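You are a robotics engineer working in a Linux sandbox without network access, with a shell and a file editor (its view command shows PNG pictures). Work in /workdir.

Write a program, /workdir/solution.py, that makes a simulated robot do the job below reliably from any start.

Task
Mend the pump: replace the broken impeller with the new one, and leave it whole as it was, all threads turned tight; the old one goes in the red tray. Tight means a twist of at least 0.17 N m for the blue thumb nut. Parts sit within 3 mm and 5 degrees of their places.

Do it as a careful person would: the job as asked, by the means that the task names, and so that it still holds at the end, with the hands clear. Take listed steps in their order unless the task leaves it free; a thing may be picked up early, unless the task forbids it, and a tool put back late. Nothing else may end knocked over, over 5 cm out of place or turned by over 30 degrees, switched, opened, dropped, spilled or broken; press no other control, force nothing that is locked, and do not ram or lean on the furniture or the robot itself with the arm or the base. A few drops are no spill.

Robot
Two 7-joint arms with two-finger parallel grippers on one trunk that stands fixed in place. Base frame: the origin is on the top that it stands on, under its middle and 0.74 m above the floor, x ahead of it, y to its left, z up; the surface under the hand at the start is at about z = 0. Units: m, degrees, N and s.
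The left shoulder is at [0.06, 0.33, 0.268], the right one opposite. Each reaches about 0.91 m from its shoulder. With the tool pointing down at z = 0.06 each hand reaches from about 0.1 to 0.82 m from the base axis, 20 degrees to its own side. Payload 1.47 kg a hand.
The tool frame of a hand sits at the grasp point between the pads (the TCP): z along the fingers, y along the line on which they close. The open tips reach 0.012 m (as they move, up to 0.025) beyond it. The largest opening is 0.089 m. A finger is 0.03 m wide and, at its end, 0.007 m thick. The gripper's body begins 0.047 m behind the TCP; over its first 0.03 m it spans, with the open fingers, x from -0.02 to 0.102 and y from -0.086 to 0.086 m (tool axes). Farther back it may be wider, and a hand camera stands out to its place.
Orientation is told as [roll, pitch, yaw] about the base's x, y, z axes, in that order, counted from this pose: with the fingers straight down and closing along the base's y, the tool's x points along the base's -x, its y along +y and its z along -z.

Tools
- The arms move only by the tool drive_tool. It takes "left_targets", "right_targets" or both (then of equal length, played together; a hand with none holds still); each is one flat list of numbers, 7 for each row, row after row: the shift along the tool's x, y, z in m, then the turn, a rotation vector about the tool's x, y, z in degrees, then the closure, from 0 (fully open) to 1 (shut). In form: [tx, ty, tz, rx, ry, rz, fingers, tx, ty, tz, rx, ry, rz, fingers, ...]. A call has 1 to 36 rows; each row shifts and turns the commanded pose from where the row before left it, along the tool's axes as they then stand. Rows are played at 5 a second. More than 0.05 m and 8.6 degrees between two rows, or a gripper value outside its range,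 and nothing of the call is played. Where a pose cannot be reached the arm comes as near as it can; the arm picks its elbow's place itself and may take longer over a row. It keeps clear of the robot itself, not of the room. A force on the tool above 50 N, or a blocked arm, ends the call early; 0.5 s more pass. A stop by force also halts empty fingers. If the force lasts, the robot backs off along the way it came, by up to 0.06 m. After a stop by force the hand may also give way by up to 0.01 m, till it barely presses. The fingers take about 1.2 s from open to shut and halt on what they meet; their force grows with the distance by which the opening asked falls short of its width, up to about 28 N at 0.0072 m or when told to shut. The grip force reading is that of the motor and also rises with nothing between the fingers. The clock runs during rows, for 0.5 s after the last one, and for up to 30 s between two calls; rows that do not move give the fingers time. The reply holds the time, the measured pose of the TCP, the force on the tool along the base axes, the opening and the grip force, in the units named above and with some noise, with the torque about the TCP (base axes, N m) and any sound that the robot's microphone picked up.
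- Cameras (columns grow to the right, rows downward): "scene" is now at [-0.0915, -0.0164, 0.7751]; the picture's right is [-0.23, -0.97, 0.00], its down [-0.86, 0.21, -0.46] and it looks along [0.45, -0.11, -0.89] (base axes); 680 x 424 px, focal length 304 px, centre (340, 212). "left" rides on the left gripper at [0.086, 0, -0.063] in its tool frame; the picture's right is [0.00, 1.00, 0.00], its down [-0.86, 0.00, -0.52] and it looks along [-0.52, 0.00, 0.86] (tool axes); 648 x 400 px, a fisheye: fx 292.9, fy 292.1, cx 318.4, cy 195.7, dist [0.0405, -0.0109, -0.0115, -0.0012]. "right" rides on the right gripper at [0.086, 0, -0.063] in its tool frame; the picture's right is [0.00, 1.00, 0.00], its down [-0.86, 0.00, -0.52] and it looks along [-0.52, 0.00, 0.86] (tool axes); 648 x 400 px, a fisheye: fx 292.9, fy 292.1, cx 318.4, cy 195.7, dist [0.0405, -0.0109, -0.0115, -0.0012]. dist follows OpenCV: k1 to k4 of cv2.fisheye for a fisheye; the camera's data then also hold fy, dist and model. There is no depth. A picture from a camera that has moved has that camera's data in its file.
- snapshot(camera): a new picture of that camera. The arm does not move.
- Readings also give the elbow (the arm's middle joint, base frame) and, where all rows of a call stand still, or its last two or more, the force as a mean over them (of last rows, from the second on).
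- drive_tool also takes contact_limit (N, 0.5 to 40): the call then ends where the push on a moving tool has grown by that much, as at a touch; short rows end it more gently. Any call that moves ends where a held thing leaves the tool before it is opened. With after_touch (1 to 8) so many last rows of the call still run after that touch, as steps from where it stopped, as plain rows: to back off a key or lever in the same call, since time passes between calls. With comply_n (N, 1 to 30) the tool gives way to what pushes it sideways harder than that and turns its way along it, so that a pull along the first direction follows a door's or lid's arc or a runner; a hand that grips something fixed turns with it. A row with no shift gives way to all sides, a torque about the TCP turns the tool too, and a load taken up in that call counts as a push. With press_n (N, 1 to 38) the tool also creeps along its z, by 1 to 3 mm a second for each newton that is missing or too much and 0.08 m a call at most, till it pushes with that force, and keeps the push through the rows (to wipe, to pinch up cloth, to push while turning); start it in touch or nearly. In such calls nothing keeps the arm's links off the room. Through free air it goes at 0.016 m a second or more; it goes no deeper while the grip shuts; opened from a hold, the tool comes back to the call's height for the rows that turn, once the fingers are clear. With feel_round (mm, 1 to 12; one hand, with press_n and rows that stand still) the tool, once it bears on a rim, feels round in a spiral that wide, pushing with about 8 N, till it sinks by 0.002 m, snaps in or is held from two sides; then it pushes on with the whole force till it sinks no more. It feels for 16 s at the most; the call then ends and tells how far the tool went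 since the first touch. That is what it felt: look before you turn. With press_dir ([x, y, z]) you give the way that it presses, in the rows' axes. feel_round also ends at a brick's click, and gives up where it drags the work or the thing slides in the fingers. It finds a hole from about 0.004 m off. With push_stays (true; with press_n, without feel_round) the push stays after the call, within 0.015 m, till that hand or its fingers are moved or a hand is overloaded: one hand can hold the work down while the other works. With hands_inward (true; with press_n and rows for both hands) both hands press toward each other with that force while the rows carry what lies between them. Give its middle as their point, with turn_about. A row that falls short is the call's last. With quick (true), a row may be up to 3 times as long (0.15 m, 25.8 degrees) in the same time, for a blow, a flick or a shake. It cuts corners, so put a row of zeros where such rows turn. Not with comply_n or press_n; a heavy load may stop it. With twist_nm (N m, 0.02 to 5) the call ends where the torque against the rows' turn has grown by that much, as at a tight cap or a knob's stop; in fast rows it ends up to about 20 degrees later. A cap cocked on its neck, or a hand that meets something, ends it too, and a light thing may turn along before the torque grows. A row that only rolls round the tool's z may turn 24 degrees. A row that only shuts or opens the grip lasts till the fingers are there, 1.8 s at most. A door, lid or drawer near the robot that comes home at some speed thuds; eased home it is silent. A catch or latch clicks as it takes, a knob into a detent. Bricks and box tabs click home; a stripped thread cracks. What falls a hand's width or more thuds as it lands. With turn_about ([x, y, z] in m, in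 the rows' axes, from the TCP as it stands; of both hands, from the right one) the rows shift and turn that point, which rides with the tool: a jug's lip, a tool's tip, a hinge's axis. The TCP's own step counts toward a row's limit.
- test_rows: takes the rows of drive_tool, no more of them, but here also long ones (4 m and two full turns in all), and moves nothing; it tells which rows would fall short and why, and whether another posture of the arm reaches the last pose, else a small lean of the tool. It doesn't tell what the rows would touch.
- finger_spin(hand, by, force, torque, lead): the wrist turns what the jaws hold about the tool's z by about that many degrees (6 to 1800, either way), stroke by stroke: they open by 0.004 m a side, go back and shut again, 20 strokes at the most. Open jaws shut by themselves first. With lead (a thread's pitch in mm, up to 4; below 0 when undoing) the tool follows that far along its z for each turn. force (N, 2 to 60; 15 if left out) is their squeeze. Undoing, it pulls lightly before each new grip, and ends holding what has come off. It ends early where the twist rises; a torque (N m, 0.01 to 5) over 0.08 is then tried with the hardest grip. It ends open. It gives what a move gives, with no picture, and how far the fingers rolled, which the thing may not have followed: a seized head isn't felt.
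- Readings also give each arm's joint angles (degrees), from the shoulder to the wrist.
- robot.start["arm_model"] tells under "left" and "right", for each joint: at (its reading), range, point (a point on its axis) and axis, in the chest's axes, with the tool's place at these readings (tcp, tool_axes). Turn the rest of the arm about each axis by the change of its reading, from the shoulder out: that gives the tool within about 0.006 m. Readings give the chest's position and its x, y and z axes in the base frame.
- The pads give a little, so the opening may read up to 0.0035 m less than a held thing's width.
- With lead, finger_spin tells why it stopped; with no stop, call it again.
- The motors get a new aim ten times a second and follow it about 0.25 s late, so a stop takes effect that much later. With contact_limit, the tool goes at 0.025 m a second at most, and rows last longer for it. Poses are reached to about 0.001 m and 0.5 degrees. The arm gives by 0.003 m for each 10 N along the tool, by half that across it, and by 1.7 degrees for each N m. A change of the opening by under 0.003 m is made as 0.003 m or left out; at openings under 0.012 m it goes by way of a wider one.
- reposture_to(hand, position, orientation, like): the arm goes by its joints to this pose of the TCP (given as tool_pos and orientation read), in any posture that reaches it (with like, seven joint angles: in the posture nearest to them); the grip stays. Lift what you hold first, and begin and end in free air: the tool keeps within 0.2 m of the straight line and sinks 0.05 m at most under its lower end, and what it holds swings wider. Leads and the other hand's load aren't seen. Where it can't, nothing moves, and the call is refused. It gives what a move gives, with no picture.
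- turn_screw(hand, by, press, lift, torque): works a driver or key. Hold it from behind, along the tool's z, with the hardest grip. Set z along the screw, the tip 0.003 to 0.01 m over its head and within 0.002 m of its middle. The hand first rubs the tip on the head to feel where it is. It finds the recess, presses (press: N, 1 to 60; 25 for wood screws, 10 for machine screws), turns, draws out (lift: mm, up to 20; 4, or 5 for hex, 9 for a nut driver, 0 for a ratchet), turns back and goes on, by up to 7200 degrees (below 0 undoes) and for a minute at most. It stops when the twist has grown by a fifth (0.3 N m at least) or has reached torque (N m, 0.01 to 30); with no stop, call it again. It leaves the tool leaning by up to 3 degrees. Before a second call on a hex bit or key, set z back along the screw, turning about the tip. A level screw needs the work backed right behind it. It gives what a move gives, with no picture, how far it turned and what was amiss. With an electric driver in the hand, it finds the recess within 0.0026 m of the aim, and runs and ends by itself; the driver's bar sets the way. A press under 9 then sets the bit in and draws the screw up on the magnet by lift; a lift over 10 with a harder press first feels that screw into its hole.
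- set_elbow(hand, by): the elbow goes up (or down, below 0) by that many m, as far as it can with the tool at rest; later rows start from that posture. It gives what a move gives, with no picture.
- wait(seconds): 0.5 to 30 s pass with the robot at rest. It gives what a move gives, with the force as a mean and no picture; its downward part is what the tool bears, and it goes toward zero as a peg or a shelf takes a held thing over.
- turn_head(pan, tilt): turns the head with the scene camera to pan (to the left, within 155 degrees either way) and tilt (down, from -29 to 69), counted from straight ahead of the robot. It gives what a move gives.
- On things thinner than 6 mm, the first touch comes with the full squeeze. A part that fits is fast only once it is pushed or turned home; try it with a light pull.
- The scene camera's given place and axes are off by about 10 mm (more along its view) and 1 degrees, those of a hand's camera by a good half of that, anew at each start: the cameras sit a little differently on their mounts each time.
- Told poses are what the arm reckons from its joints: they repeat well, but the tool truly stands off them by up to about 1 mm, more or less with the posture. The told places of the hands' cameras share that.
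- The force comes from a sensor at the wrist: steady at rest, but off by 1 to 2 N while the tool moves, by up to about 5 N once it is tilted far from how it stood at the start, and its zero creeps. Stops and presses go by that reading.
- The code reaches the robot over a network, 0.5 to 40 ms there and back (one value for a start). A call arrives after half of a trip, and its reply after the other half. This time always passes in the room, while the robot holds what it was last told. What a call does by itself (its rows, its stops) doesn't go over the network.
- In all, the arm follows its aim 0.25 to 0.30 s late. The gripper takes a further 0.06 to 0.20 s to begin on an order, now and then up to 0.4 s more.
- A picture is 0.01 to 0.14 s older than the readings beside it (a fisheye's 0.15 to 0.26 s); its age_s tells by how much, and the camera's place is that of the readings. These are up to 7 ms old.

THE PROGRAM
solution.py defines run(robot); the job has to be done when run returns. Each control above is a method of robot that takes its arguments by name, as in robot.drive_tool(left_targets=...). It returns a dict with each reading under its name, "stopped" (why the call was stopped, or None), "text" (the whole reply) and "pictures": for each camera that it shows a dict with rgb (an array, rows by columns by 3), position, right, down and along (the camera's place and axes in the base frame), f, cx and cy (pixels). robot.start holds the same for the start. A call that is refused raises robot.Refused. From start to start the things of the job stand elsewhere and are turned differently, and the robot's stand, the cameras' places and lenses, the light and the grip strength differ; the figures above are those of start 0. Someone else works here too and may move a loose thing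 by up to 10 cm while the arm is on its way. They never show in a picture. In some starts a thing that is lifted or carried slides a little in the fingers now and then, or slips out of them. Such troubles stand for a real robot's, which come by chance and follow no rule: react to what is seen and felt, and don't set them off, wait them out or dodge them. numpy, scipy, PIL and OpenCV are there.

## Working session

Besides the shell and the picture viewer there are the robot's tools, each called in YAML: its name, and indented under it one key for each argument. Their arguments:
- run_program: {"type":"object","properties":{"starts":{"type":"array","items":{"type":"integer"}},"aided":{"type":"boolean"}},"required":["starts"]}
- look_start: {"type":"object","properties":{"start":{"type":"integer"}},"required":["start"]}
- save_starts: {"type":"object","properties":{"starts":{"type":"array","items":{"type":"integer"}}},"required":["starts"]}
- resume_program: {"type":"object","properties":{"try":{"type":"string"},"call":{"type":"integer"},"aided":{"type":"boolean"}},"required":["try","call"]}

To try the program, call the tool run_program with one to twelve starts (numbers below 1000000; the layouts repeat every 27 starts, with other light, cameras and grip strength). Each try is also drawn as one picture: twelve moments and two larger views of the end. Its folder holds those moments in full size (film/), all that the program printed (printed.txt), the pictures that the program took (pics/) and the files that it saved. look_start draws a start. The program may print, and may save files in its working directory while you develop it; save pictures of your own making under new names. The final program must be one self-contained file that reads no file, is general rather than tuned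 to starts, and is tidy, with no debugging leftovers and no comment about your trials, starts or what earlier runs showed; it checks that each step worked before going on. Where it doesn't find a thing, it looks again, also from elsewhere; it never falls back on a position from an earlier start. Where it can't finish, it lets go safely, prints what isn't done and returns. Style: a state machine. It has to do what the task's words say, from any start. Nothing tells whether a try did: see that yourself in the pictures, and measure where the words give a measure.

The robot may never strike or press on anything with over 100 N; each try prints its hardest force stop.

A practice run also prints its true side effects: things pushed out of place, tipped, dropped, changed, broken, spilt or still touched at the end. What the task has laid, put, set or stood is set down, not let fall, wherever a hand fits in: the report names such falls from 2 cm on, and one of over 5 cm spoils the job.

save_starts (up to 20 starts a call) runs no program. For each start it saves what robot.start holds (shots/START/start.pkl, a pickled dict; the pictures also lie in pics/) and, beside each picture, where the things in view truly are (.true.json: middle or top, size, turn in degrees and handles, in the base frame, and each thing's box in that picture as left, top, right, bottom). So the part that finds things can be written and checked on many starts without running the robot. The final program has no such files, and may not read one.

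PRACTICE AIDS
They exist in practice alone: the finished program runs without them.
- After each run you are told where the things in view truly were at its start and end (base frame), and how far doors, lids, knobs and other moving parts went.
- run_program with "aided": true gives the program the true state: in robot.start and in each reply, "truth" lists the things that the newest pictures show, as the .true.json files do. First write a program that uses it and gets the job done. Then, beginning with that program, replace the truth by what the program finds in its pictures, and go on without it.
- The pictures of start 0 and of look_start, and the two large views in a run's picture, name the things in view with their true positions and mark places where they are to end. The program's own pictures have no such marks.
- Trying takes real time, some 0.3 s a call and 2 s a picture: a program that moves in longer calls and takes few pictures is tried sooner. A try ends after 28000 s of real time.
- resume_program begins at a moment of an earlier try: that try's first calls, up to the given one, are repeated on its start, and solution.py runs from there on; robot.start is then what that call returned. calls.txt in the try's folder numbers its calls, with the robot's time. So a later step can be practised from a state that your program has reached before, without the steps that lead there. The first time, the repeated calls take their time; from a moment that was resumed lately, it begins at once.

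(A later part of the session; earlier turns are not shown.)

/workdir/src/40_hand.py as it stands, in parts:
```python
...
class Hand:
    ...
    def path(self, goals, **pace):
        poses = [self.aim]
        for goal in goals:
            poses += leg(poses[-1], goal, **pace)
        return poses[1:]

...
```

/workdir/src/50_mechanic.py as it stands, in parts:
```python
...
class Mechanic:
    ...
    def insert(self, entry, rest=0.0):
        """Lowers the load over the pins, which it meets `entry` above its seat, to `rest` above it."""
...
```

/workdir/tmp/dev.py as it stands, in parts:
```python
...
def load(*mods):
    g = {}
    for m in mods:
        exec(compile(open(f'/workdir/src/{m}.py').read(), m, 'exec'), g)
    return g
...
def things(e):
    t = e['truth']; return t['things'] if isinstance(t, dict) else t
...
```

```bash
cd /workdir && cat src/55_threads.py src/60_job.py src/90_debug.py; cat tmp/lg.sh; cat tmp/dev.py
```

```text
# ---------------------------------------------------------------- the threads

SWEEPS = [(-144, 144), (-144, 96), (-96, 144), (-96, 96), (-144, 48), (-48, 144), (-48, 48)]
NUT_OPENING = 0.034
SNUG, TIGHT = 0.1, 0.22  # N m


class Spanner:
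    """Turns one thumb nut on its stud, stroke by stroke. A growing wrist angle tightens it."""

    def __init__(self, mechanic, nut):
        self.mechanic, self.hand, self.nut = mechanic, mechanic.hand, nut
        self.low, self.high = next((sweep for sweep in SWEEPS if self.has_room(*sweep)), (0, 0))
        if self.low == self.high:
            raise Trouble("there is no room to turn the nut")

    def tool(self, wrist, height=None):
        """The grip on the nut where it now is, or at some height above its seat."""
        nut = self.nut
        point = nut.seat[:3, 3] + (self.height if height is None else height) * UP
        return upright_tool(point + (nut.tips + finger_reach(nut.width)) * UP, wrist)

    def has_room(self, low, high):
        tools, relief = [self.tool(wrist, 0) for wrist in range(low, high + 1, 24)], self.mechanic.bench.relief()
        return (all(relief.rise_needed(put(tool, surface(WRIST, 0.02)), 0.01) < 0 for tool in tools)
                and self.hand.reaches(raised(tools[0], 0.05), *tools[::2], tools[-1]))

    @property
    def height(self):
        return self.nut.pose[2, 3] - self.nut.seat[2, 3]

    def follow(self, turned):
        """Keeps track of the nut's height."""
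        self.nut.pose = raised(self.nut.seat, np.clip(self.height - PITCH * turned / 360, 0, THREAD))

    def take_hold(self, wrist, squeeze=SQUEEZE):
        """Opens the fingers, rolls to the wrist angle and grips the nut."""
        start, end = self.tool(wrist_angle(self.hand.aim)), self.tool(wrist)
        if apart(self.hand.aim, start) > 0.003 or self.hand.aim[2, 3] > start[2, 3] + 0.012:
            self.hand.set_fingers(NUT_OPENING + 0.006)
            self.mechanic.travel(raised(end, 0.03))
            if self.hand.touch(end, step=0.005) and self.hand.aim[2, 3] > end[2, 3] + 0.002:
                raise Trouble("something is in the way of the nut")
            self.hand.settle(end)
        else:
            self.hand.play([self.hand.aim] + leg(self.hand.aim, start) + leg(start, end, turn=24), NUT_OPENING)
        self.unloaded = self.hand.read("force")[2]
        self.mechanic.grasp(self.nut)

    def turn(self, wrist, pace=24, **limit):
        """Rolls to the wrist angle, following the thread; tells whether the twist rose to the limit."""
        start, before = self.hand.aim, wrist_angle(self.hand.aim)
        end = raised(start @ spin(wrist - before), PITCH * (before - wrist) / 360)
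        stopped = self.hand.play(leg(start, end, turn=pace), **limit)
        self.follow(wrist_angle(self.hand.aim) - before)
        return stopped

    def is_free(self):
        """Tries the nut with a light pull."""
        self.hand.play([raised(self.hand.aim, 0.0025)] * 3)
        return self.hand.read("force")[2] - self.unloaded > -2.5

    def unscrew(self):
        """Ends holding the nut, which has left the thread."""
        for _ in range(math.ceil(2 * 360 * THREAD / PITCH / (self.high - self.low))):
            self.take_hold(self.high)
            self.turn(self.low)
            hold = inverse(self.hand.pose) @ self.nut.pose
            if self.is_free():
                self.nut.pose = self.hand.pose @ hold
                return self.mechanic.take(self.nut)
        raise Trouble("the nut does not come off its thread")

    def run_down(self):
        """Turns the nut until it bears on the housing."""
        for _ in range(math.ceil(1.5 * 360 * THREAD / PITCH / (self.high - self.low))):
            if self.turn(self.high, twist_nm=SNUG):
                return
            self.take_hold(self.low)
        raise Trouble("the nut does not take the thread")

    def tighten(self):
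        for _ in range(3):
            self.take_hold(self.low)
            self.turn(self.low + 90, pace=2.5, twist_nm=TIGHT)
            if abs(self.hand.read("ft_torque")[2]) >= TIGHT - 0.02:
                return
        raise Trouble("the nut does not get tight")

    def let_go(self):
        self.hand.set_fingers(NUT_OPENING + 0.006)
        self.hand.move(raised(self.hand.aim, 0.035))


# ---------------------------------------------------------------- the job

class State(enum.Enum):
    READY_ARMS = "getting the arms ready"
    SURVEY = "finding the things"
    REMOVE_NUTS = "taking the nuts off"
    REMOVE_HOUSING = "taking the housing off"
    SCRAP_OLD = "putting the old impeller in the tray"
    FIT_NEW = "fitting the new impeller"
    FIT_HOUSING = "putting the housing back"
    FIT_NUTS = "putting the nuts back"
    TIGHTEN = "tightening the nuts"
    WITHDRAW = "withdrawing"
    DONE = "done"


class Job:
    """The state machine. Each state does one piece of work, checks it, and names the next state."""

    def __init__(self, robot):
        self.robot, self.bench = robot, Bench()
        self.mechanic = Mechanic(robot, self.bench)
        self.hand = self.mechanic.hand

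    def run(self, state=State.READY_ARMS):
        while state is not State.DONE:
            state = getattr(self, state.name.lower())()

    def ready_arms(self):
        for hand, goal in ((Hand(self.robot, "left"), (0.26, 0.30, 0.50)), (self.hand, (0.36, -0.33, 0.40))):
            above = at_height(hand.aim, max(hand.aim[2, 3], 0.38))
            hand.play(leg(hand.aim, above, roll=0) + leg(above, tool_pose(goal, 180), roll=0))
        self.hand.reposture(raised(LOOKOUTS[0], 0.02))
        return State.SURVEY

    def survey(self):
        mechanic, bench = self.mechanic, self.bench
        views = mechanic.look_round()
        mechanic.camera.learn_table(views)
        guess = find_pump(views)
        if guess is None:
            raise Trouble("the pump is not to be found")
        pose, views = mechanic.measure_pump(guess, views)
        bench.place_pump(pose)
        bench.clutter = carve(bench.clutter, views)
        bench.account_for(bench.solids())
        for part in (bench.new, bench.tray):
            if not mechanic.spot(part, views):
                mechanic.search(part)
            bench.account_for(part.solids)
        return State.REMOVE_NUTS

    def remove_nuts(self):
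        for nut in self.bench.nuts:
            if nut.place == "seat":
                Spanner(self.mechanic, nut).unscrew()
                self.mechanic.draw_off(STUD_TOP - BOSS_TOP - THREAD)
                self.mechanic.park()
                return State.REMOVE_NUTS
        return State.REMOVE_HOUSING

    def remove_housing(self):
        self.mechanic.pick_up(self.bench.housing)
        self.mechanic.draw_off(STUD_TOP + 0.002)
        self.mechanic.park()
        return State.SCRAP_OLD

    def scrap_old(self):
        self.mechanic.pick_up(self.bench.old)
        self.mechanic.draw_off(SHAFT_TOP + 0.002)
        self.mechanic.lay_in_tray()
        return State.FIT_NEW

    def fit_new(self):
        self.mechanic.pick_up(self.bench.new)
        self.mechanic.insert(SHAFT_TOP)
        self.mechanic.release("seat")
        return State.FIT_HOUSING

    def fit_housing(self):
        self.mechanic.pick_up(self.bench.housing)
        self.mechanic.insert(STUD_TOP)
        self.mechanic.release("seat")
        return State.FIT_NUTS

    def fit_nuts(self):
        for nut in self.bench.nuts:
            if nut.place != "seat":
                self.mechanic.pick_up(nut)
                self.mechanic.insert(STUD_TOP - BOSS_TOP, THREAD)
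                nut.pose, nut.place, self.mechanic.load = raised(nut.seat, THREAD), "seat", None
                spanner = Spanner(self.mechanic, nut)
                spanner.run_down()
                spanner.let_go()
                return State.FIT_NUTS
        return State.TIGHTEN

    def tighten(self):
        for nut in self.bench.nuts:
            spanner = Spanner(self.mechanic, nut)
            spanner.tighten()
            spanner.let_go()
        return State.WITHDRAW

    def withdraw(self):
        self.hand.move(at_height(self.hand.aim, 0.33))
        return State.DONE


def run(robot):
    Job(robot).run()


# ================= DEV ONLY
import pickle, re, time, traceback
np.set_printoptions(precision=2, suppress=True, linewidth=250)
_log = open('log.txt', 'w'); _pics = []; _S = dict(t=0, truth={})
def L(*a):
    print(f"{_S['t']:6.1f}", *a, file=_log, flush=True)
def _mm(p): return np.round(np.asarray(p)[:3, 3] * 1000, 1).tolist() if np.ndim(p) == 2 else np.round(np.asarray(p) * 1000, 1).tolist()
def _P(p): return f"{_mm(p)} yaw{bearing(p[:, 0]):.1f} tilt{tilt(p):.1f}"
def _T(p): return f"{_mm(p)} w{wrist_angle(p):.0f} lean{np.round(lean_of(p)[:2], 1).tolist()}"
class Spy:
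    def __init__(s, r): s.r = r; s.start = r.start; s.Refused = r.Refused; s.n = 0
    def __getattr__(s, name):
        def call(**k):
            s.n += 1
            rep = getattr(s.r, name)(**k)
            _S['t'] = rep.get('time', _S['t']) or _S['t']; _S['n'] = s.n
            if name == 'snapshot':
                _S['pic'] = rep['pictures'].get('right'); _S['truth'] = rep.get('truth')
            elif name == 'test_rows':
                if 'every row is in reach' not in rep['text']: L('   test_rows', rep['text'][:110].replace('\n', ' '))
            elif name != 'wait':
                o = {a: b for a, b in k.items() if 'targets' not in a and a not in ('position', 'orientation', 'like')}
                L(f"   #{s.n} {name[:5]}", len(k.get('right_targets', [])) // 7, o or '', _mm(rep['right_tool_pos']), rep['right_orientation'], 'F', rep['right_force'], 'Tz', rep['right_ft_torque'][2], 'gap', rep['right_finger_gap'], 'J7', rep['right_joint angles'][6], (rep['stopped'] or '')[:150], [l for l in rep['text'].split('\n') if 'sound' in l.lower()] or '')
                extra = [l for l in rep['text'].split('\n') if l.strip() and not re.match(r'(time|left_|right_|chest |head pan|truth|right joints|left joints)', l)]
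                if extra and not rep['stopped']: L('      TEXT', ' | '.join(extra)[:400])
            return rep
        return call
def _wrap(cls, name, show):
    f = getattr(cls, name)
    def g(self, *a, **k):
        try: r = f(self, *a, **k)
        except Trouble as e:
            L(f'!! {name}:', e); raise
        t = show(self, a, r)
        if t is not None: L(name, t)
        return r
    setattr(cls, name, g)
def _truth(part, pose):
    t = _S['truth']
    if not t or pose is None: return ''
    t = t['things'] if isinstance(t, dict) else t
    key = {'nut': 'blue thumb nut', 'housing': 'pump housing', 'old impeller': 'broken impeller', 'new impeller': 'new impeller', 'tray': 'red tray'}[part.name]
    c = [o for o in t if o['name'] == key and 'centre' in o]
    if not c: return 'truth none'
    mid = (pose @ part.middle)[:3, 3] - (0.003 * pose[:3, 0] if key == 'pump housing' else 0)
    o = min(c, key=lambda o: np.linalg.norm(mid - o['centre']))
    return f"err{_mm(mid - o['centre'])} ttilt {o['tilt']} tyaw {o['yaw']}"
def _look(s, a, v):
    _pics.append(dict(pic=_S['pic'], tool=v.tool, gap=s.hand.gap, truth=_S['truth'], t=_S['t'], n=_S['n'], mount=s.camera.mount.copy(), table=s.camera.table, hold=s.hold if s.load else None, load=s.load and s.load.name,
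                      pump=s.bench.pump, parts=[(p.pose, p.place) for p in s.bench.parts], clutter=s.bench.clutter.astype(np.float16)))
    return f'{len(_pics) - 1} {_T(v.tool)}'
_wrap(Mechanic, 'look', _look)
_wrap(Mechanic, 'choose', lambda s, a, r: None if r is None and L('choose none') else r is not None and _T(r))
_wrap(Mechanic, 'measure_pump', lambda s, a, r: _P(r[0]))
_wrap(Mechanic, 'check_hold', lambda s, a, r: f"{_mm(s.hold)} {np.round(rotation_vector(s.hold @ spin(-bearing(s.hold[:, 0]) * -1) @ frame(axes=FINGERS_DOWN)), 1)[:2]} {_truth(s.load, s.hand.pose @ s.hold)}")
_wrap(Mechanic, 'take', lambda s, a, r: f"{a[0].name} {_mm(s.hold)}")
_wrap(Mechanic, 'release', lambda s, a, r: a[0])
_wrap(Mechanic, 'insert', lambda s, a, r: 'ok')
_wrap(Mechanic, 'search', lambda s, a, r: f'{a[0].name} {_P(a[0].pose)}')
_wrap(Part, 'refine', lambda s, a, r: f'{s.name} n{len(a[1])} score {r[1]:.2f} {_P(r[0])} {_truth(s, r[0])}')
_states = []
def _plain(o): return {k: v for k, v in vars(o).items() if isinstance(v, (np.ndarray, float, int, str, bool, type(None)))}
def _trans(s, a, r):
    m = s.mechanic
    _states.append(pickle.dumps(dict(t=_S['t'], state=r.name, cam=_plain(m.camera), bench=_plain(s.bench), parts=[_plain(p) for p in s.bench.parts], hand=_plain(s.hand), mech=_plain(m), load=m.load and s.bench.parts.index(m.load))))
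    return f"-> {r.name} call {_S['n']}"
for _st in State:
    if hasattr(Job, _st.name.lower()): _wrap(Job, _st.name.lower(), _trans)
def _restore(robot):
    import glob
    best = None
    for f in open('/workdir/resume.txt').read().split():
        for b in pickle.load(open(f'/workdir/runs/{f}/states.pkl', 'rb')):
            d = pickle.loads(b); miss = abs(d['t'] - robot.start['time']) + 100 * np.linalg.norm(d['hand']['aim'][:3, 3] - robot.start['right_tool_pos'])
            if best is None or miss < best[0]: best = (miss, d)
    d = best[1]; print('resumed', d['state'], round(best[0], 2))
    robot.start['pictures'] = robot.snapshot(camera='right')['pictures']
    job = Job(Spy(robot)); m = job.mechanic
    for o, v in [(m.camera, d['cam']), (job.bench, d['bench']), (job.hand, d['hand']), (m, d['mech'])]: vars(o).update(v)
    for p, v in zip(job.bench.parts, d['parts']): vars(p).update({k: v[k] for k in ('pose', 'place', 'seat')})
    m.load = None if d['load'] is None else job.bench.parts[d['load']]
    return job, State[d['state']]
def run(robot):
    try:
        if robot.start['time'] > 1:
            job, state = _restore(robot); job.run(state)
        else:
            Job(Spy(robot)).run()
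    except Exception:
        L(traceback.format_exc()); print('EXC at', _S['t'], traceback.format_exc()[-110:])
    print('end', _S['t'])
    pickle.dump(_pics, open('log.pkl', 'wb')); pickle.dump(_states, open('states.pkl', 'wb'))
#!/bin/sh
# lg.sh run t0 t1 [grep pattern]
grep -v "TEXT right joints\|^  *File\|~~~\|\^^^" /workdir/runs/$1/log.txt | awk -v a=$2 -v b=$3 '$1+0>=a && $1+0<=b' | grep -E "${4:-.}" | sed -E "s/stopped in row ([0-9]*) \(right hand\): the (force on the tool changed by as much|twist|torque)?(.{0,30}).*/STOP\1 \3/; s/\{'contact_limit': /{c/; s/'twist_nm': /t/; s/ drive / d/; s/, /,/g; s/ +/ /g" | cut -c1-170
import sys, pickle, json, glob, numpy as np, cv2
def load(*mods):
    g = {}
    for m in mods:
        exec(compile(open(f'/workdir/src/{m}.py').read(), m, 'exec'), g)
    return g
def overlay(view, solids, screens=(), span=2, crop=None, scale=3, g=None):
    im = np.clip(view.rgb[..., ::-1], 0, 255).astype(np.uint8)
    P, sl, off, clear = view.match_edges(solids, screens, span)
    uv = view.project(P) if len(P) else np.zeros((0, 2))
    if crop is None:
        lo = np.maximum(uv.min(0) - 15, 0).astype(int); hi = (uv.max(0) + 15).astype(int); crop = (*lo, *hi)
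    im = cv2.resize(im[crop[1]:crop[3], crop[0]:crop[2]], None, fx=scale, fy=scale, interpolation=cv2.INTER_CUBIC)
    for p, o, c in zip(uv, off, clear):
        q = (p - crop[:2] + 0.5) * scale - 0.5
        col = (0, 255, 0) if c > 0.3 and abs(o) < 0.5 else (0, 255, 255) if c > 0.3 and abs(o) < 1 else (0, 0, 255) if c > 0.3 else (255, 0, 255)
        cv2.circle(im, tuple(int(v * 16) for v in q), 16, col, -1, cv2.LINE_AA, 4)
    return im
def sheet(ims, cols, out):
    h = max(i.shape[0] for i in ims); w = max(i.shape[1] for i in ims)
    rows = (len(ims) + cols - 1) // cols
    g = np.zeros((rows * h, cols * w, 3), np.uint8)
    for k, i in enumerate(ims): g[k // cols * h:k // cols * h + i.shape[0], k % cols * w:k % cols * w + i.shape[1]] = i
    cv2.imwrite(out, g)
def picture(path):
    d = json.load(open(path[:-4] + '.json')); d['rgb'] = cv2.imread(path)[..., ::-1].copy(); return d
def things(e):
    t = e['truth']; return t['things'] if isinstance(t, dict) else t
def world(run, k, G):
    """Bench and views of a run as they were at look k."""
    log = pickle.load(open(f'/workdir/runs/{run}/log.pkl', 'rb'))
    cam = G['Camera'](log[0]['pic'], log[0]['tool']); cam.mount = log[-1]['mount']; cam.table = log[-1]['table']
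    b = G['Bench'](); e = log[k]; b.place_pump(log[-1]['pump']); b.clutter = e['clutter'].astype(float)
    for p, (pose, place) in zip(b.parts, e['parts']): p.pose, p.place = pose, place
    class Vs:
        def __getitem__(s, i): e = log[i]; return G['View'](cam, e['pic'], e['tool'], e['gap'])
    return b, Vs(), log
ALL = ('10_geometry', '20_shapes', '30_vision', '35_scene', '38_bench', '40_hand', '50_mechanic')
def heat(H, s=3): return cv2.resize(cv2.applyColorMap((np.sqrt(np.clip(H[::-1, ::-1] / 0.3, 0, 1)) * 255).astype(np.uint8), cv2.COLORMAP_TURBO), None, fx=s, fy=s, interpolation=cv2.INTER_NEAREST)
```

View /workdir/start0/pics/000_scene.png

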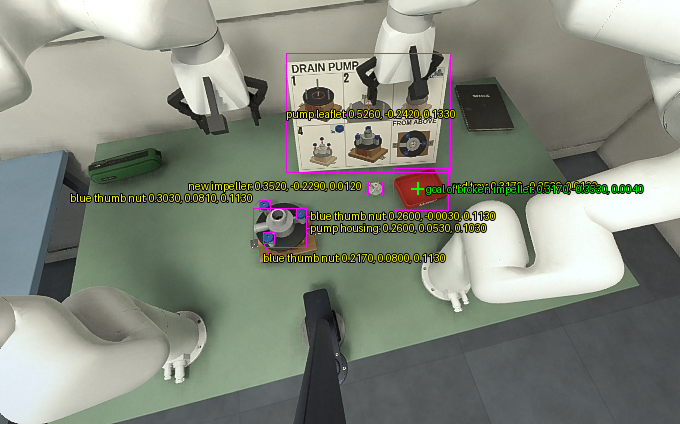

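```bash
cd /workdir && ls runs | tail -30; ls runs/020_start3; cat tmp/list.py; nproc; free -g | head -2; python3 - <<'E'
import json,glob
d=json.load(open(glob.glob('shots/21/pics/*scene*.true.json')[0]))
print(json.dumps(d)[:3000])
E
```

```text
013_start28
014_start0
015_start0
015_start10
015_start15
015_start16
015_start19
015_start2
015_start21
015_start29
015_start3
015_start4
015_start6
015_start7
016_start0
016_start10
016_start15
016_start17
016_start2
016_start21
016_start4
016_start7
017_start1
017_start3
018_start1
019_start1
020_start1
020_start10
020_start21
020_start3
calls.txt
film
film.png
log.pkl
log.txt
pics
printed.txt
solution.py
states.pkl
import json,pickle,sys
def things(s):
    out=[]
    for c in ['scene','left','right']:
        for t in json.load(open(f'shots/{s}/pics/000_{c}.true.json'))['things']:
            key=(t['name'],tuple(t.get('centre',t.get('top'))))
            if key not in [o[0] for o in out]: out.append((key,t))
    return [o[1] for o in out]
if __name__=='__main__':
  for s in range(30):
    d=pickle.load(open(f'shots/{s}/start.pkl','rb'))
    print(s,'L',d['left_tool_pos'],'R',d['right_tool_pos'],d['chest position'],d['head pan, tilt'])
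    print('   ',' | '.join(f"{t['name'].split()[-1][:4] if 'imp' not in t['name'] else t['name'][:3]} {t.get('centre')} {t['yaw']:.0f}" + (f" {t['size']}" if 'hous' in t['name'] else '') for t in things(s) if 'centre' in t))
2
               total        used        free      shared  buff/cache   available
Mem:               3           0           3           0           0           3
{"time_s": 0.0, "things": [{"name": "new impeller", "centre": [0.116, -0.073, 0.012], "size": [0.042, 0.042, 0.023], "yaw": -103.0, "tilt": 0, "foot_top_z": [0.0, 0.023], "box": [295, 261, 311, 277]}, {"name": "pump housing", "centre": [0.21, -0.047, 0.103], "size": [0.127, 0.103, 0.058], "yaw": -90.0, "tilt": 0, "foot_top_z": [0.074, 0.132], "box": [246, 222, 293, 261]}, {"name": "blue thumb nut", "centre": [0.21, -0.103, 0.113], "size": [0.025, 0.025, 0.016], "yaw": -90.0, "tilt": 0, "foot_top_z": [0.105, 0.12], "box": [282, 216, 292, 226]}, {"name": "blue thumb nut", "centre": [0.253, -0.02, 0.113], "size": [0.025, 0.025, 0.016], "yaw": -90.0, "tilt": 0, "foot_top_z": [0.105, 0.12], "box": [244, 221, 255, 231]}, {"name": "blue thumb nut", "centre": [0.167, -0.02, 0.113], "size": [0.025, 0.025, 0.016], "yaw": -90.0, "tilt": 0, "foot_top_z": [0.105, 0.12], "box": [262, 248, 273, 259]}, {"name": "red tray inside", "top": [0.177, -0.367, 0.004], "size": [0.12, 0.09], "yaw": 82.0}, {"name": "pump leaflet", "centre": [0.484, -0.17, 0.133], "size": [0.42, 0.193, 0.265], "yaw": -100.0, "tilt": 0, "foot_top_z": [0.0, 0.265], "box": [150, 60, 338, 211]}, {"name": "red tray", "centre": [0.177, -0.367, 0.013], "size": [0.13, 0.1, 0.025], "yaw": 82.0, "tilt": 0, "foot_top_z": [0.0, 0.025], "box": [348, 190, 378, 218]}]}
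```

```bash
cd /workdir && ls runs/020_start3/pics | head -8; cat runs/020_start3/printed.txt; python3 - <<'E'
import cv2
im=cv2.imread('shots/0/pics/000_scene.png')[45:180,275:465]
cv2.imwrite('tmp/a.png',cv2.resize(im,None,fx=5,fy=5,interpolation=cv2.INTER_CUBIC))
E
grep -- "->" runs/020_start3/log.txt; tmp/lg.sh 020_start3 800 900 | tail -40
```

```text
000_left.json
000_left.png
000_right.json
000_right.png
000_scene.json
000_scene.png
008_right.json
008_right.png
EXC at 846.2 68, in tighten
    raise Trouble("the nut does not get tight")
<run_path>.Trouble: the nut does not get tight

end 846.2
  10.6 ready_arms -> SURVEY call 3
  46.9 survey -> REMOVE_NUTS call 43
 151.0 remove_nuts -> REMOVE_NUTS call 89
 251.3 remove_nuts -> REMOVE_NUTS call 136
 352.3 remove_nuts -> REMOVE_NUTS call 183
 352.3 remove_nuts -> REMOVE_HOUSING call 183
 375.4 remove_housing -> SCRAP_OLD call 200
 397.0 scrap_old -> FIT_NEW call 215
 431.0 fit_new -> FIT_HOUSING call 246
 467.9 fit_housing -> FIT_NUTS call 277
 565.4 fit_nuts -> FIT_NUTS call 331
 672.5 fit_nuts -> FIT_NUTS call 400
 776.2 fit_nuts -> FIT_NUTS call 455
 776.2 fit_nuts -> TIGHTEN call 455
 800.5 #475 d6 {c5.0} [157.6,-12.0,132.6] [-0.3,0.1,37.2] F [-0.5,0.7,-0.5] Tz 0.01 gap 0.0397 J7 -141.0 
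 801.2 #476 d1 [157.6,-11.9,132.8] [-0.2,0.0,37.2] F [0.1,0.6,-0.4] Tz 0.01 gap 0.0397 J7 -141.0 
 802.0 #477 d1 [157.9,-11.0,132.7] [-0.2,0.1,37.2] F [0.2,0.9,-0.1] Tz 0.01 gap 0.0397 J7 -141.0 
 802.7 #478 d1 [157.8,-11.0,132.7] [-0.2,0.0,37.2] F [0.2,0.7,-0.1] Tz 0.01 gap 0.0397 J7 -141.0 
 803.5 #479 d1 [157.7,-12.0,133.9] [-0.2,0.0,37.2] F [0.4,0.8,-0.4] Tz 0.01 gap 0.0397 J7 -141.0 
 804.2 #480 d1 [157.4,-12.0,132.3] [-0.3,0.1,37.2] F [0.2,1.0,-0.5] Tz 0.01 gap 0.0397 J7 -141.0 
 806.1 #481 d1 [157.2,-11.8,132.4] [-0.2,0.1,37.2] F [-0.3,1.5,-0.5] Tz 0.09 gap 0.0249 J7 -141.0 
 808.9 #482 d36 {t0.22} [157.1,-11.7,132.4] [0.0,0.1,22.5] F [-0.8,1.0,0.6] Tz -0.02 gap 0.0244 J7 -127.4 STOP8 grew by the amount asked; the
 810.4 #483 d3 [157.5,-11.6,133.7] [-0.1,0.1,37.5] F [-0.1,0.5,-0.3] Tz 0.01 gap 0.0336 J7 -141.6 
 812.3 #484 d1 [157.6,-11.6,133.8] [-0.1,0.1,37.0] F [0.4,1.2,-0.3] Tz -0.09 gap 0.0249 J7 -141.1 
 816.6 #485 d36 {t0.22} [157.5,-11.5,133.8] [0.0,0.2,9.6] F [-1.0,-0.2,1.1] Tz -0.16 gap 0.0244 J7 -115.4 STOP12 grew by the amount asked; the
 818.4 #486 d4 [157.4,-11.6,133.4] [0.0,0.2,37.5] F [-0.3,0.8,-0.3] Tz 0.0 gap 0.0336 J7 -142.0 
 820.0 #487 d1 [157.5,-11.7,133.4] [-0.1,0.2,37.6] F [-0.4,-1.1,1.2] Tz -0.06 gap 0.0244 J7 -142.1 
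 820.9 #488 d36 {t0.22} [157.7,-11.6,133.4] [-0.1,0.2,36.6] F [0.2,1.1,-0.5] Tz -0.25 gap 0.0244 J7 -141.2 STOP2 grew by the amount asked; the
 822.1 #489 d1 [157.6,-11.6,133.3] [-0.1,0.2,37.1] F [-0.1,0.8,-0.5] Tz 0.0 gap 0.0397 J7 -141.7 
 822.8 #490 d1 [157.6,-12.3,168.5] [0.0,0.0,37.2] F [0.2,0.8,-0.1] Tz 0.0 gap 0.0397 J7 -141.5 
 823.6 #492 d1 [157.6,-12.2,168.2] [-0.1,0.1,37.1] F [-0.1,0.7,-0.2] Tz 0.0 gap 0.0397 J7 -141.5 
 825.6 #493 d7 [96.5,-73.8,163.1] [0.0,-0.1,46.6] F [0.1,0.5,-0.3] Tz 0.01 gap 0.0397 J7 -143.0 
 827.3 #494 d6 {c5.0} [96.4,-74.0,133.3] [0.0,-0.1,46.6] F [-0.3,1.1,-0.5] Tz 0.02 gap 0.0397 J7 -143.0 
 828.1 #495 d1 [96.3,-74.2,133.1] [0.0,-0.1,46.6] F [-0.4,0.8,-0.2] Tz 0.02 gap 0.0397 J7 -143.0 
 828.8 #496 d1 [96.8,-73.1,132.9] [0.0,-0.1,46.6] F [-0.5,0.8,-0.2] Tz 0.01 gap 0.0397 J7 -143.0 
 829.5 #497 d1 [96.8,-73.1,133.0] [0.0,-0.1,46.6] F [-0.3,0.8,-0.2] Tz 0.01 gap 0.0397 J7 -143.0 
 830.3 #498 d1 [96.8,-73.1,133.0] [0.0,-0.1,46.6] F [-0.3,1.1,0.1] Tz 0.01 gap 0.0397 J7 -143.0 
 831.0 #499 d1 [95.8,-73.0,132.9] [0.0,-0.1,46.6] F [-0.2,0.9,-0.2] Tz 0.01 gap 0.0397 J7 -142.8 
 832.9 #500 d1 [96.2,-73.4,132.9] [0.0,0.0,46.6] F [-0.7,-2.1,1.2] Tz 0.04 gap 0.0244 J7 -143.0 
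 836.1 #501 d36 {t0.22} [96.1,-73.1,132.8] [-0.3,0.1,28.7] F [0.3,-2.1,1.0] Tz -0.17 gap 0.0244 J7 -127.2 STOP8 grew by the amount asked; the
 837.5 #502 d3 [96.2,-72.9,133.0] [-0.2,0.1,45.9] F [-0.2,1.1,-0.1] Tz 0.01 gap 0.0336 J7 -142.3 
 839.5 #503 d1 [96.3,-73.0,133.0] [-0.2,0.1,46.0] F [0.0,-0.1,0.2] Tz 0.13 gap 0.0249 J7 -142.3 
 840.4 #504 d36 {t0.22} [96.3,-73.0,133.0] [-0.2,0.1,45.0] F [-0.4,-0.4,1.1] Tz -0.12 gap 0.0249 J7 -141.4 STOP2 grew by the amount asked; the
 842.0 #505 d3 [96.3,-73.0,132.8] [-0.2,0.1,46.3] F [0.0,1.0,-0.1] Tz 0.0 gap 0.0339 J7 -142.6 
 843.1 #506 d1 [96.3,-73.0,132.8] [-0.2,0.1,46.3] F [-0.1,0.4,0.3] Tz -0.14 gap 0.0249 J7 -142.6 
 846.2 #507 d36 {t0.22} [96.1,-73.1,132.8] [-0.1,0.2,27.1] F [-0.2,0.3,0.8] Tz -0.12 gap 0.0241 J7 -125.9 STOP9 grew by the amount asked; the
 846.2 !! tighten: the nut does not get tight
 846.2 Traceback (most recent call last):
```

View /workdir/tmp/a.png

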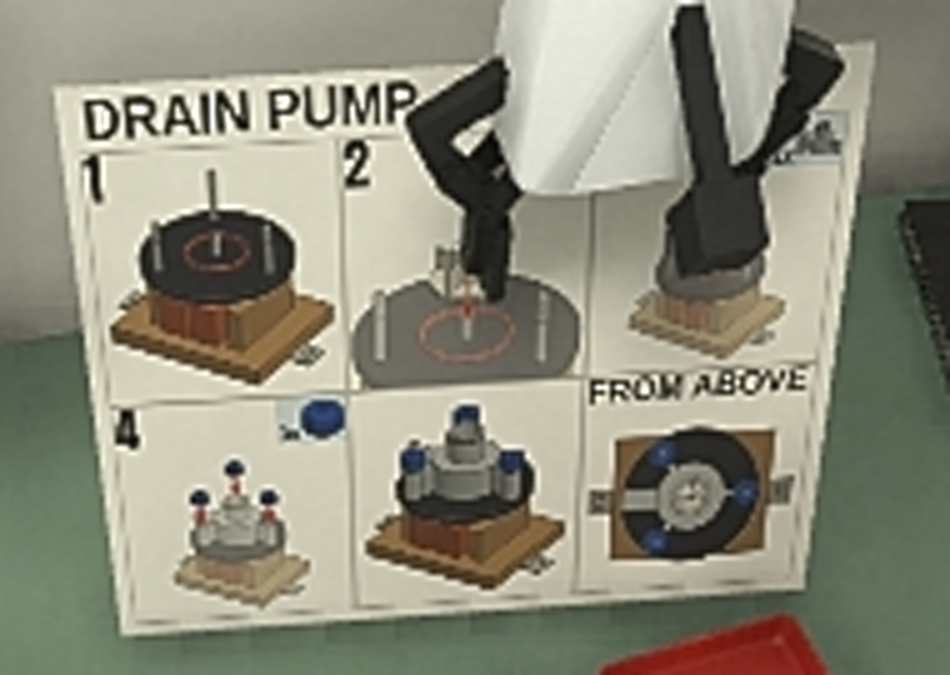

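```bash
cd /workdir && sed -n '60,62p' runs/020_start3/calls.txt | cut -c1-400; python3 - <<'E'
import sys; sys.path.insert(0,'tmp')
from dev import *
for r in ['020_start3','020_start10','017_start1']:
    log=pickle.load(open(f'runs/{r}/log.pkl','rb'))
    seen=set()
    for k,e in enumerate(log):
        for t in things(e):
            if 'imp' in t['name'] and 'centre' in t:
                key=(t['name'],tuple(t['centre']),t['yaw'])
                if key not in seen: seen.add(key); print(r,k,round(e['t']),key,t['size'],t['tilt'])
    print('pump yaw',np.degrees(np.arctan2(log[-1]['pump'][1,0],log[-1]['pump'][0,0])))
E
tmp/lg.sh 020_start10 345 470 'take|release|refine hous|!!|look|->' | head -40
```

```text
60 85.1 s drive_tool
61 88.1 s drive_tool
62 89.2 s drive_tool
020_start3 0 13 ('new impeller', (0.261, -0.184, 0.012), -11.0) [0.042, 0.042, 0.023] 0
020_start3 0 13 ('broken impeller', (0.148, -0.064, 0.086), -45.0) [0.042, 0.042, 0.023] 0
020_start3 11 392 ('broken impeller', (0.361, -0.447, 0.054), -105.0) [0.042, 0.042, 0.023] 0
020_start3 12 403 ('broken impeller', (0.361, -0.447, 0.016), -104.0) [0.042, 0.042, 0.023] 0
020_start3 15 422 ('new impeller', (0.148, -0.063, 0.121), 45.0) [0.042, 0.042, 0.023] 0
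020_start3 16 437 ('new impeller', (0.148, -0.063, 0.086), 45.0) [0.042, 0.042, 0.023] 0
pump yaw -45.09837367645612
020_start10 0 11 ('new impeller', (0.143, -0.219, 0.012), 12.0) [0.042, 0.042, 0.023] 0
020_start10 0 11 ('broken impeller', (0.21, -0.05, 0.086), -90.0) [0.042, 0.042, 0.023] 0
020_start10 11 382 ('broken impeller', (0.025, -0.156, 0.057), -60.0) [0.042, 0.042, 0.023] 8
020_start10 12 393 ('broken impeller', (0.025, -0.156, 0.016), -63.0) [0.042, 0.042, 0.023] 0
020_start10 15 412 ('new impeller', (0.21, -0.051, 0.12), 0.0) [0.042, 0.042, 0.023] 0
020_start10 16 429 ('new impeller', (0.209, -0.05, 0.086), 0.0) [0.042, 0.042, 0.023] 0
pump yaw -90.03277266773236
017_start1 0 10 ('new impeller', (0.206, -0.24, 0.012), 46.0) [0.042, 0.042, 0.023] 0
017_start1 0 10 ('broken impeller', (0.26, 0.05, 0.086), -90.0) [0.042, 0.042, 0.023] 0
017_start1 11 379 ('broken impeller', (0.247, -0.374, 0.055), -177.0) [0.042, 0.042, 0.023] 0
pump yaw -90.04964684567041
 347.7 release table
 347.7 remove_nuts -> REMOVE_NUTS call 184
 347.7 remove_nuts -> REMOVE_HOUSING call 184
 356.0 take housing [-0.3,0.2,60.8]
 367.3 release table
 367.3 remove_housing -> SCRAP_OLD call 197
 375.2 take old impeller [0.1,-0.1,41.4]
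 382.2 look 11 [25.2,-151.7,87.0] w12 lean[-8.2,0.1]
 387.2 release tray
 387.2 scrap_old -> FIT_NEW call 214
 393.3 look 12 [154.1,-179.6,83.4] w-17 lean[0.0,-0.0]
 397.9 look 13 [144.8,-218.3,83.3] w41 lean[-5.3,23.5]
 406.1 look 14 [145.3,-218.0,33.9] w41 lean[-5.3,23.5]
 408.1 take new impeller [11.8,-0.0,31.4]
 412.5 look 15 [212.2,-50.3,142.0] w61 lean[-0.3,24.0]
 421.7 release seat
 421.7 fit_new -> FIT_HOUSING call 245
 428.9 look 16 [357.4,-46.8,110.1] w-62 lean[0.0,0.2]
 428.9 refine housing n1 score 0.57 [356.8,-48.2,0.3] yaw-150.4 tilt0.1 err[0.4,0.3,0.5] ttilt 0 tyaw -155.0
 432.3 look 17 [357.5,-46.8,219.9] w-62 lean[0.0,0.2]
 436.4 look 18 [357.5,-47.1,220.2] w-2 lean[-0.2,0.1]
 436.4 refine housing n2 score 0.33 [360.9,-42.1,-0.4] yaw90.2 tilt0.0 err[1.9,1.9,-0.2] ttilt 0 tyaw -155.0
 436.4 refine housing n2 score 0.34 [360.7,-41.6,-0.0] yaw74.6 tilt0.0 err[0.9,2.5,0.2] ttilt 0 tyaw -155.0
 436.4 refine housing n2 score 0.32 [360.4,-42.2,-0.5] yaw29.9 tilt0.0 err[-1.2,3.3,-0.3] ttilt 0 tyaw -155.0
 436.4 refine housing n2 score 0.39 [360.5,-41.9,0.3] yaw-163.0 tilt0.0 err[4.3,5.9,0.5] ttilt 0 tyaw -155.0
 443.0 look 19 [438.8,-36.4,220.2] w-127 lean[-0.1,-0.2]
 443.0 refine housing n3 score 0.33 [360.5,-42.3,-0.7] yaw29.6 tilt0.0 err[-1.1,3.2,-0.5] ttilt 0 tyaw -155.0
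 443.0 refine housing n3 score 0.31 [360.5,-42.5,-0.3] yaw89.0 tilt0.0 err[1.4,1.5,-0.1] ttilt 0 tyaw -155.0
 443.0 refine housing n3 score 0.33 [360.6,-41.4,-0.0] yaw74.7 tilt0.0 err[0.8,2.7,0.2] ttilt 0 tyaw -155.0
 443.0 refine housing n3 score 0.41 [360.6,-42.3,0.1] yaw-162.8 tilt0.0 err[4.5,5.5,0.3] ttilt 0 tyaw -155.0
 448.1 look 20 [357.0,73.1,219.8] w-66 lean[0.2,-0.1]
 448.1 refine housing n1 score 0.37 [-15.2,-916.3,0.1] yaw165.7 tilt0.0 err[-371.3,-870.1,0.3] ttilt 0 tyaw -155.0
 448.1 refine housing n1 score 0.43 [-14.5,-916.2,0.1] yaw29.4 tilt0.0 err[-376.1,-870.7,0.3] ttilt 0 tyaw -155.0
 448.1 refine housing n1 score 0.40 [-15.8,-915.7,0.1] yaw152.5 tilt0.0 err[-372.1,-870.1,0.3] ttilt 0 tyaw -155.0
 448.1 refine housing n1 score 0.40 [-14.9,-918.7,0.2] yaw-85.7 tilt0.0 err[-374.1,-868.7,0.4] ttilt 0 tyaw -155.0
 448.1 refine housing n2 score 0.27 [914.2,-50.7,0.0] yaw165.8 tilt0.0 err[558.1,-4.4,0.2] ttilt 0 tyaw -155.0
 448.1 refine housing n2 score 0.26 [910.7,-47.1,-0.1] yaw-57.8 tilt0.0 err[550.1,2.4,0.1] ttilt 0 tyaw -155.0
 448.1 refine housing n2 score 0.25 [913.1,-48.7,0.0] yaw-76.8 tilt0.0 err[553.4,1.2,0.2] ttilt 0 tyaw -155.0
 448.1 refine housing n2 score 0.26 [912.9,-48.7,-0.1] yaw-177.6 tilt0.0 err[556.9,-1.6,0.1] ttilt 0 tyaw -155.0
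 448.1 refine housing n3 score 0.33 [360.5,-42.3,-0.7] yaw29.6 tilt0.0 err[-1.1,3.2,-0.5] ttilt 0 tyaw -155.0
```

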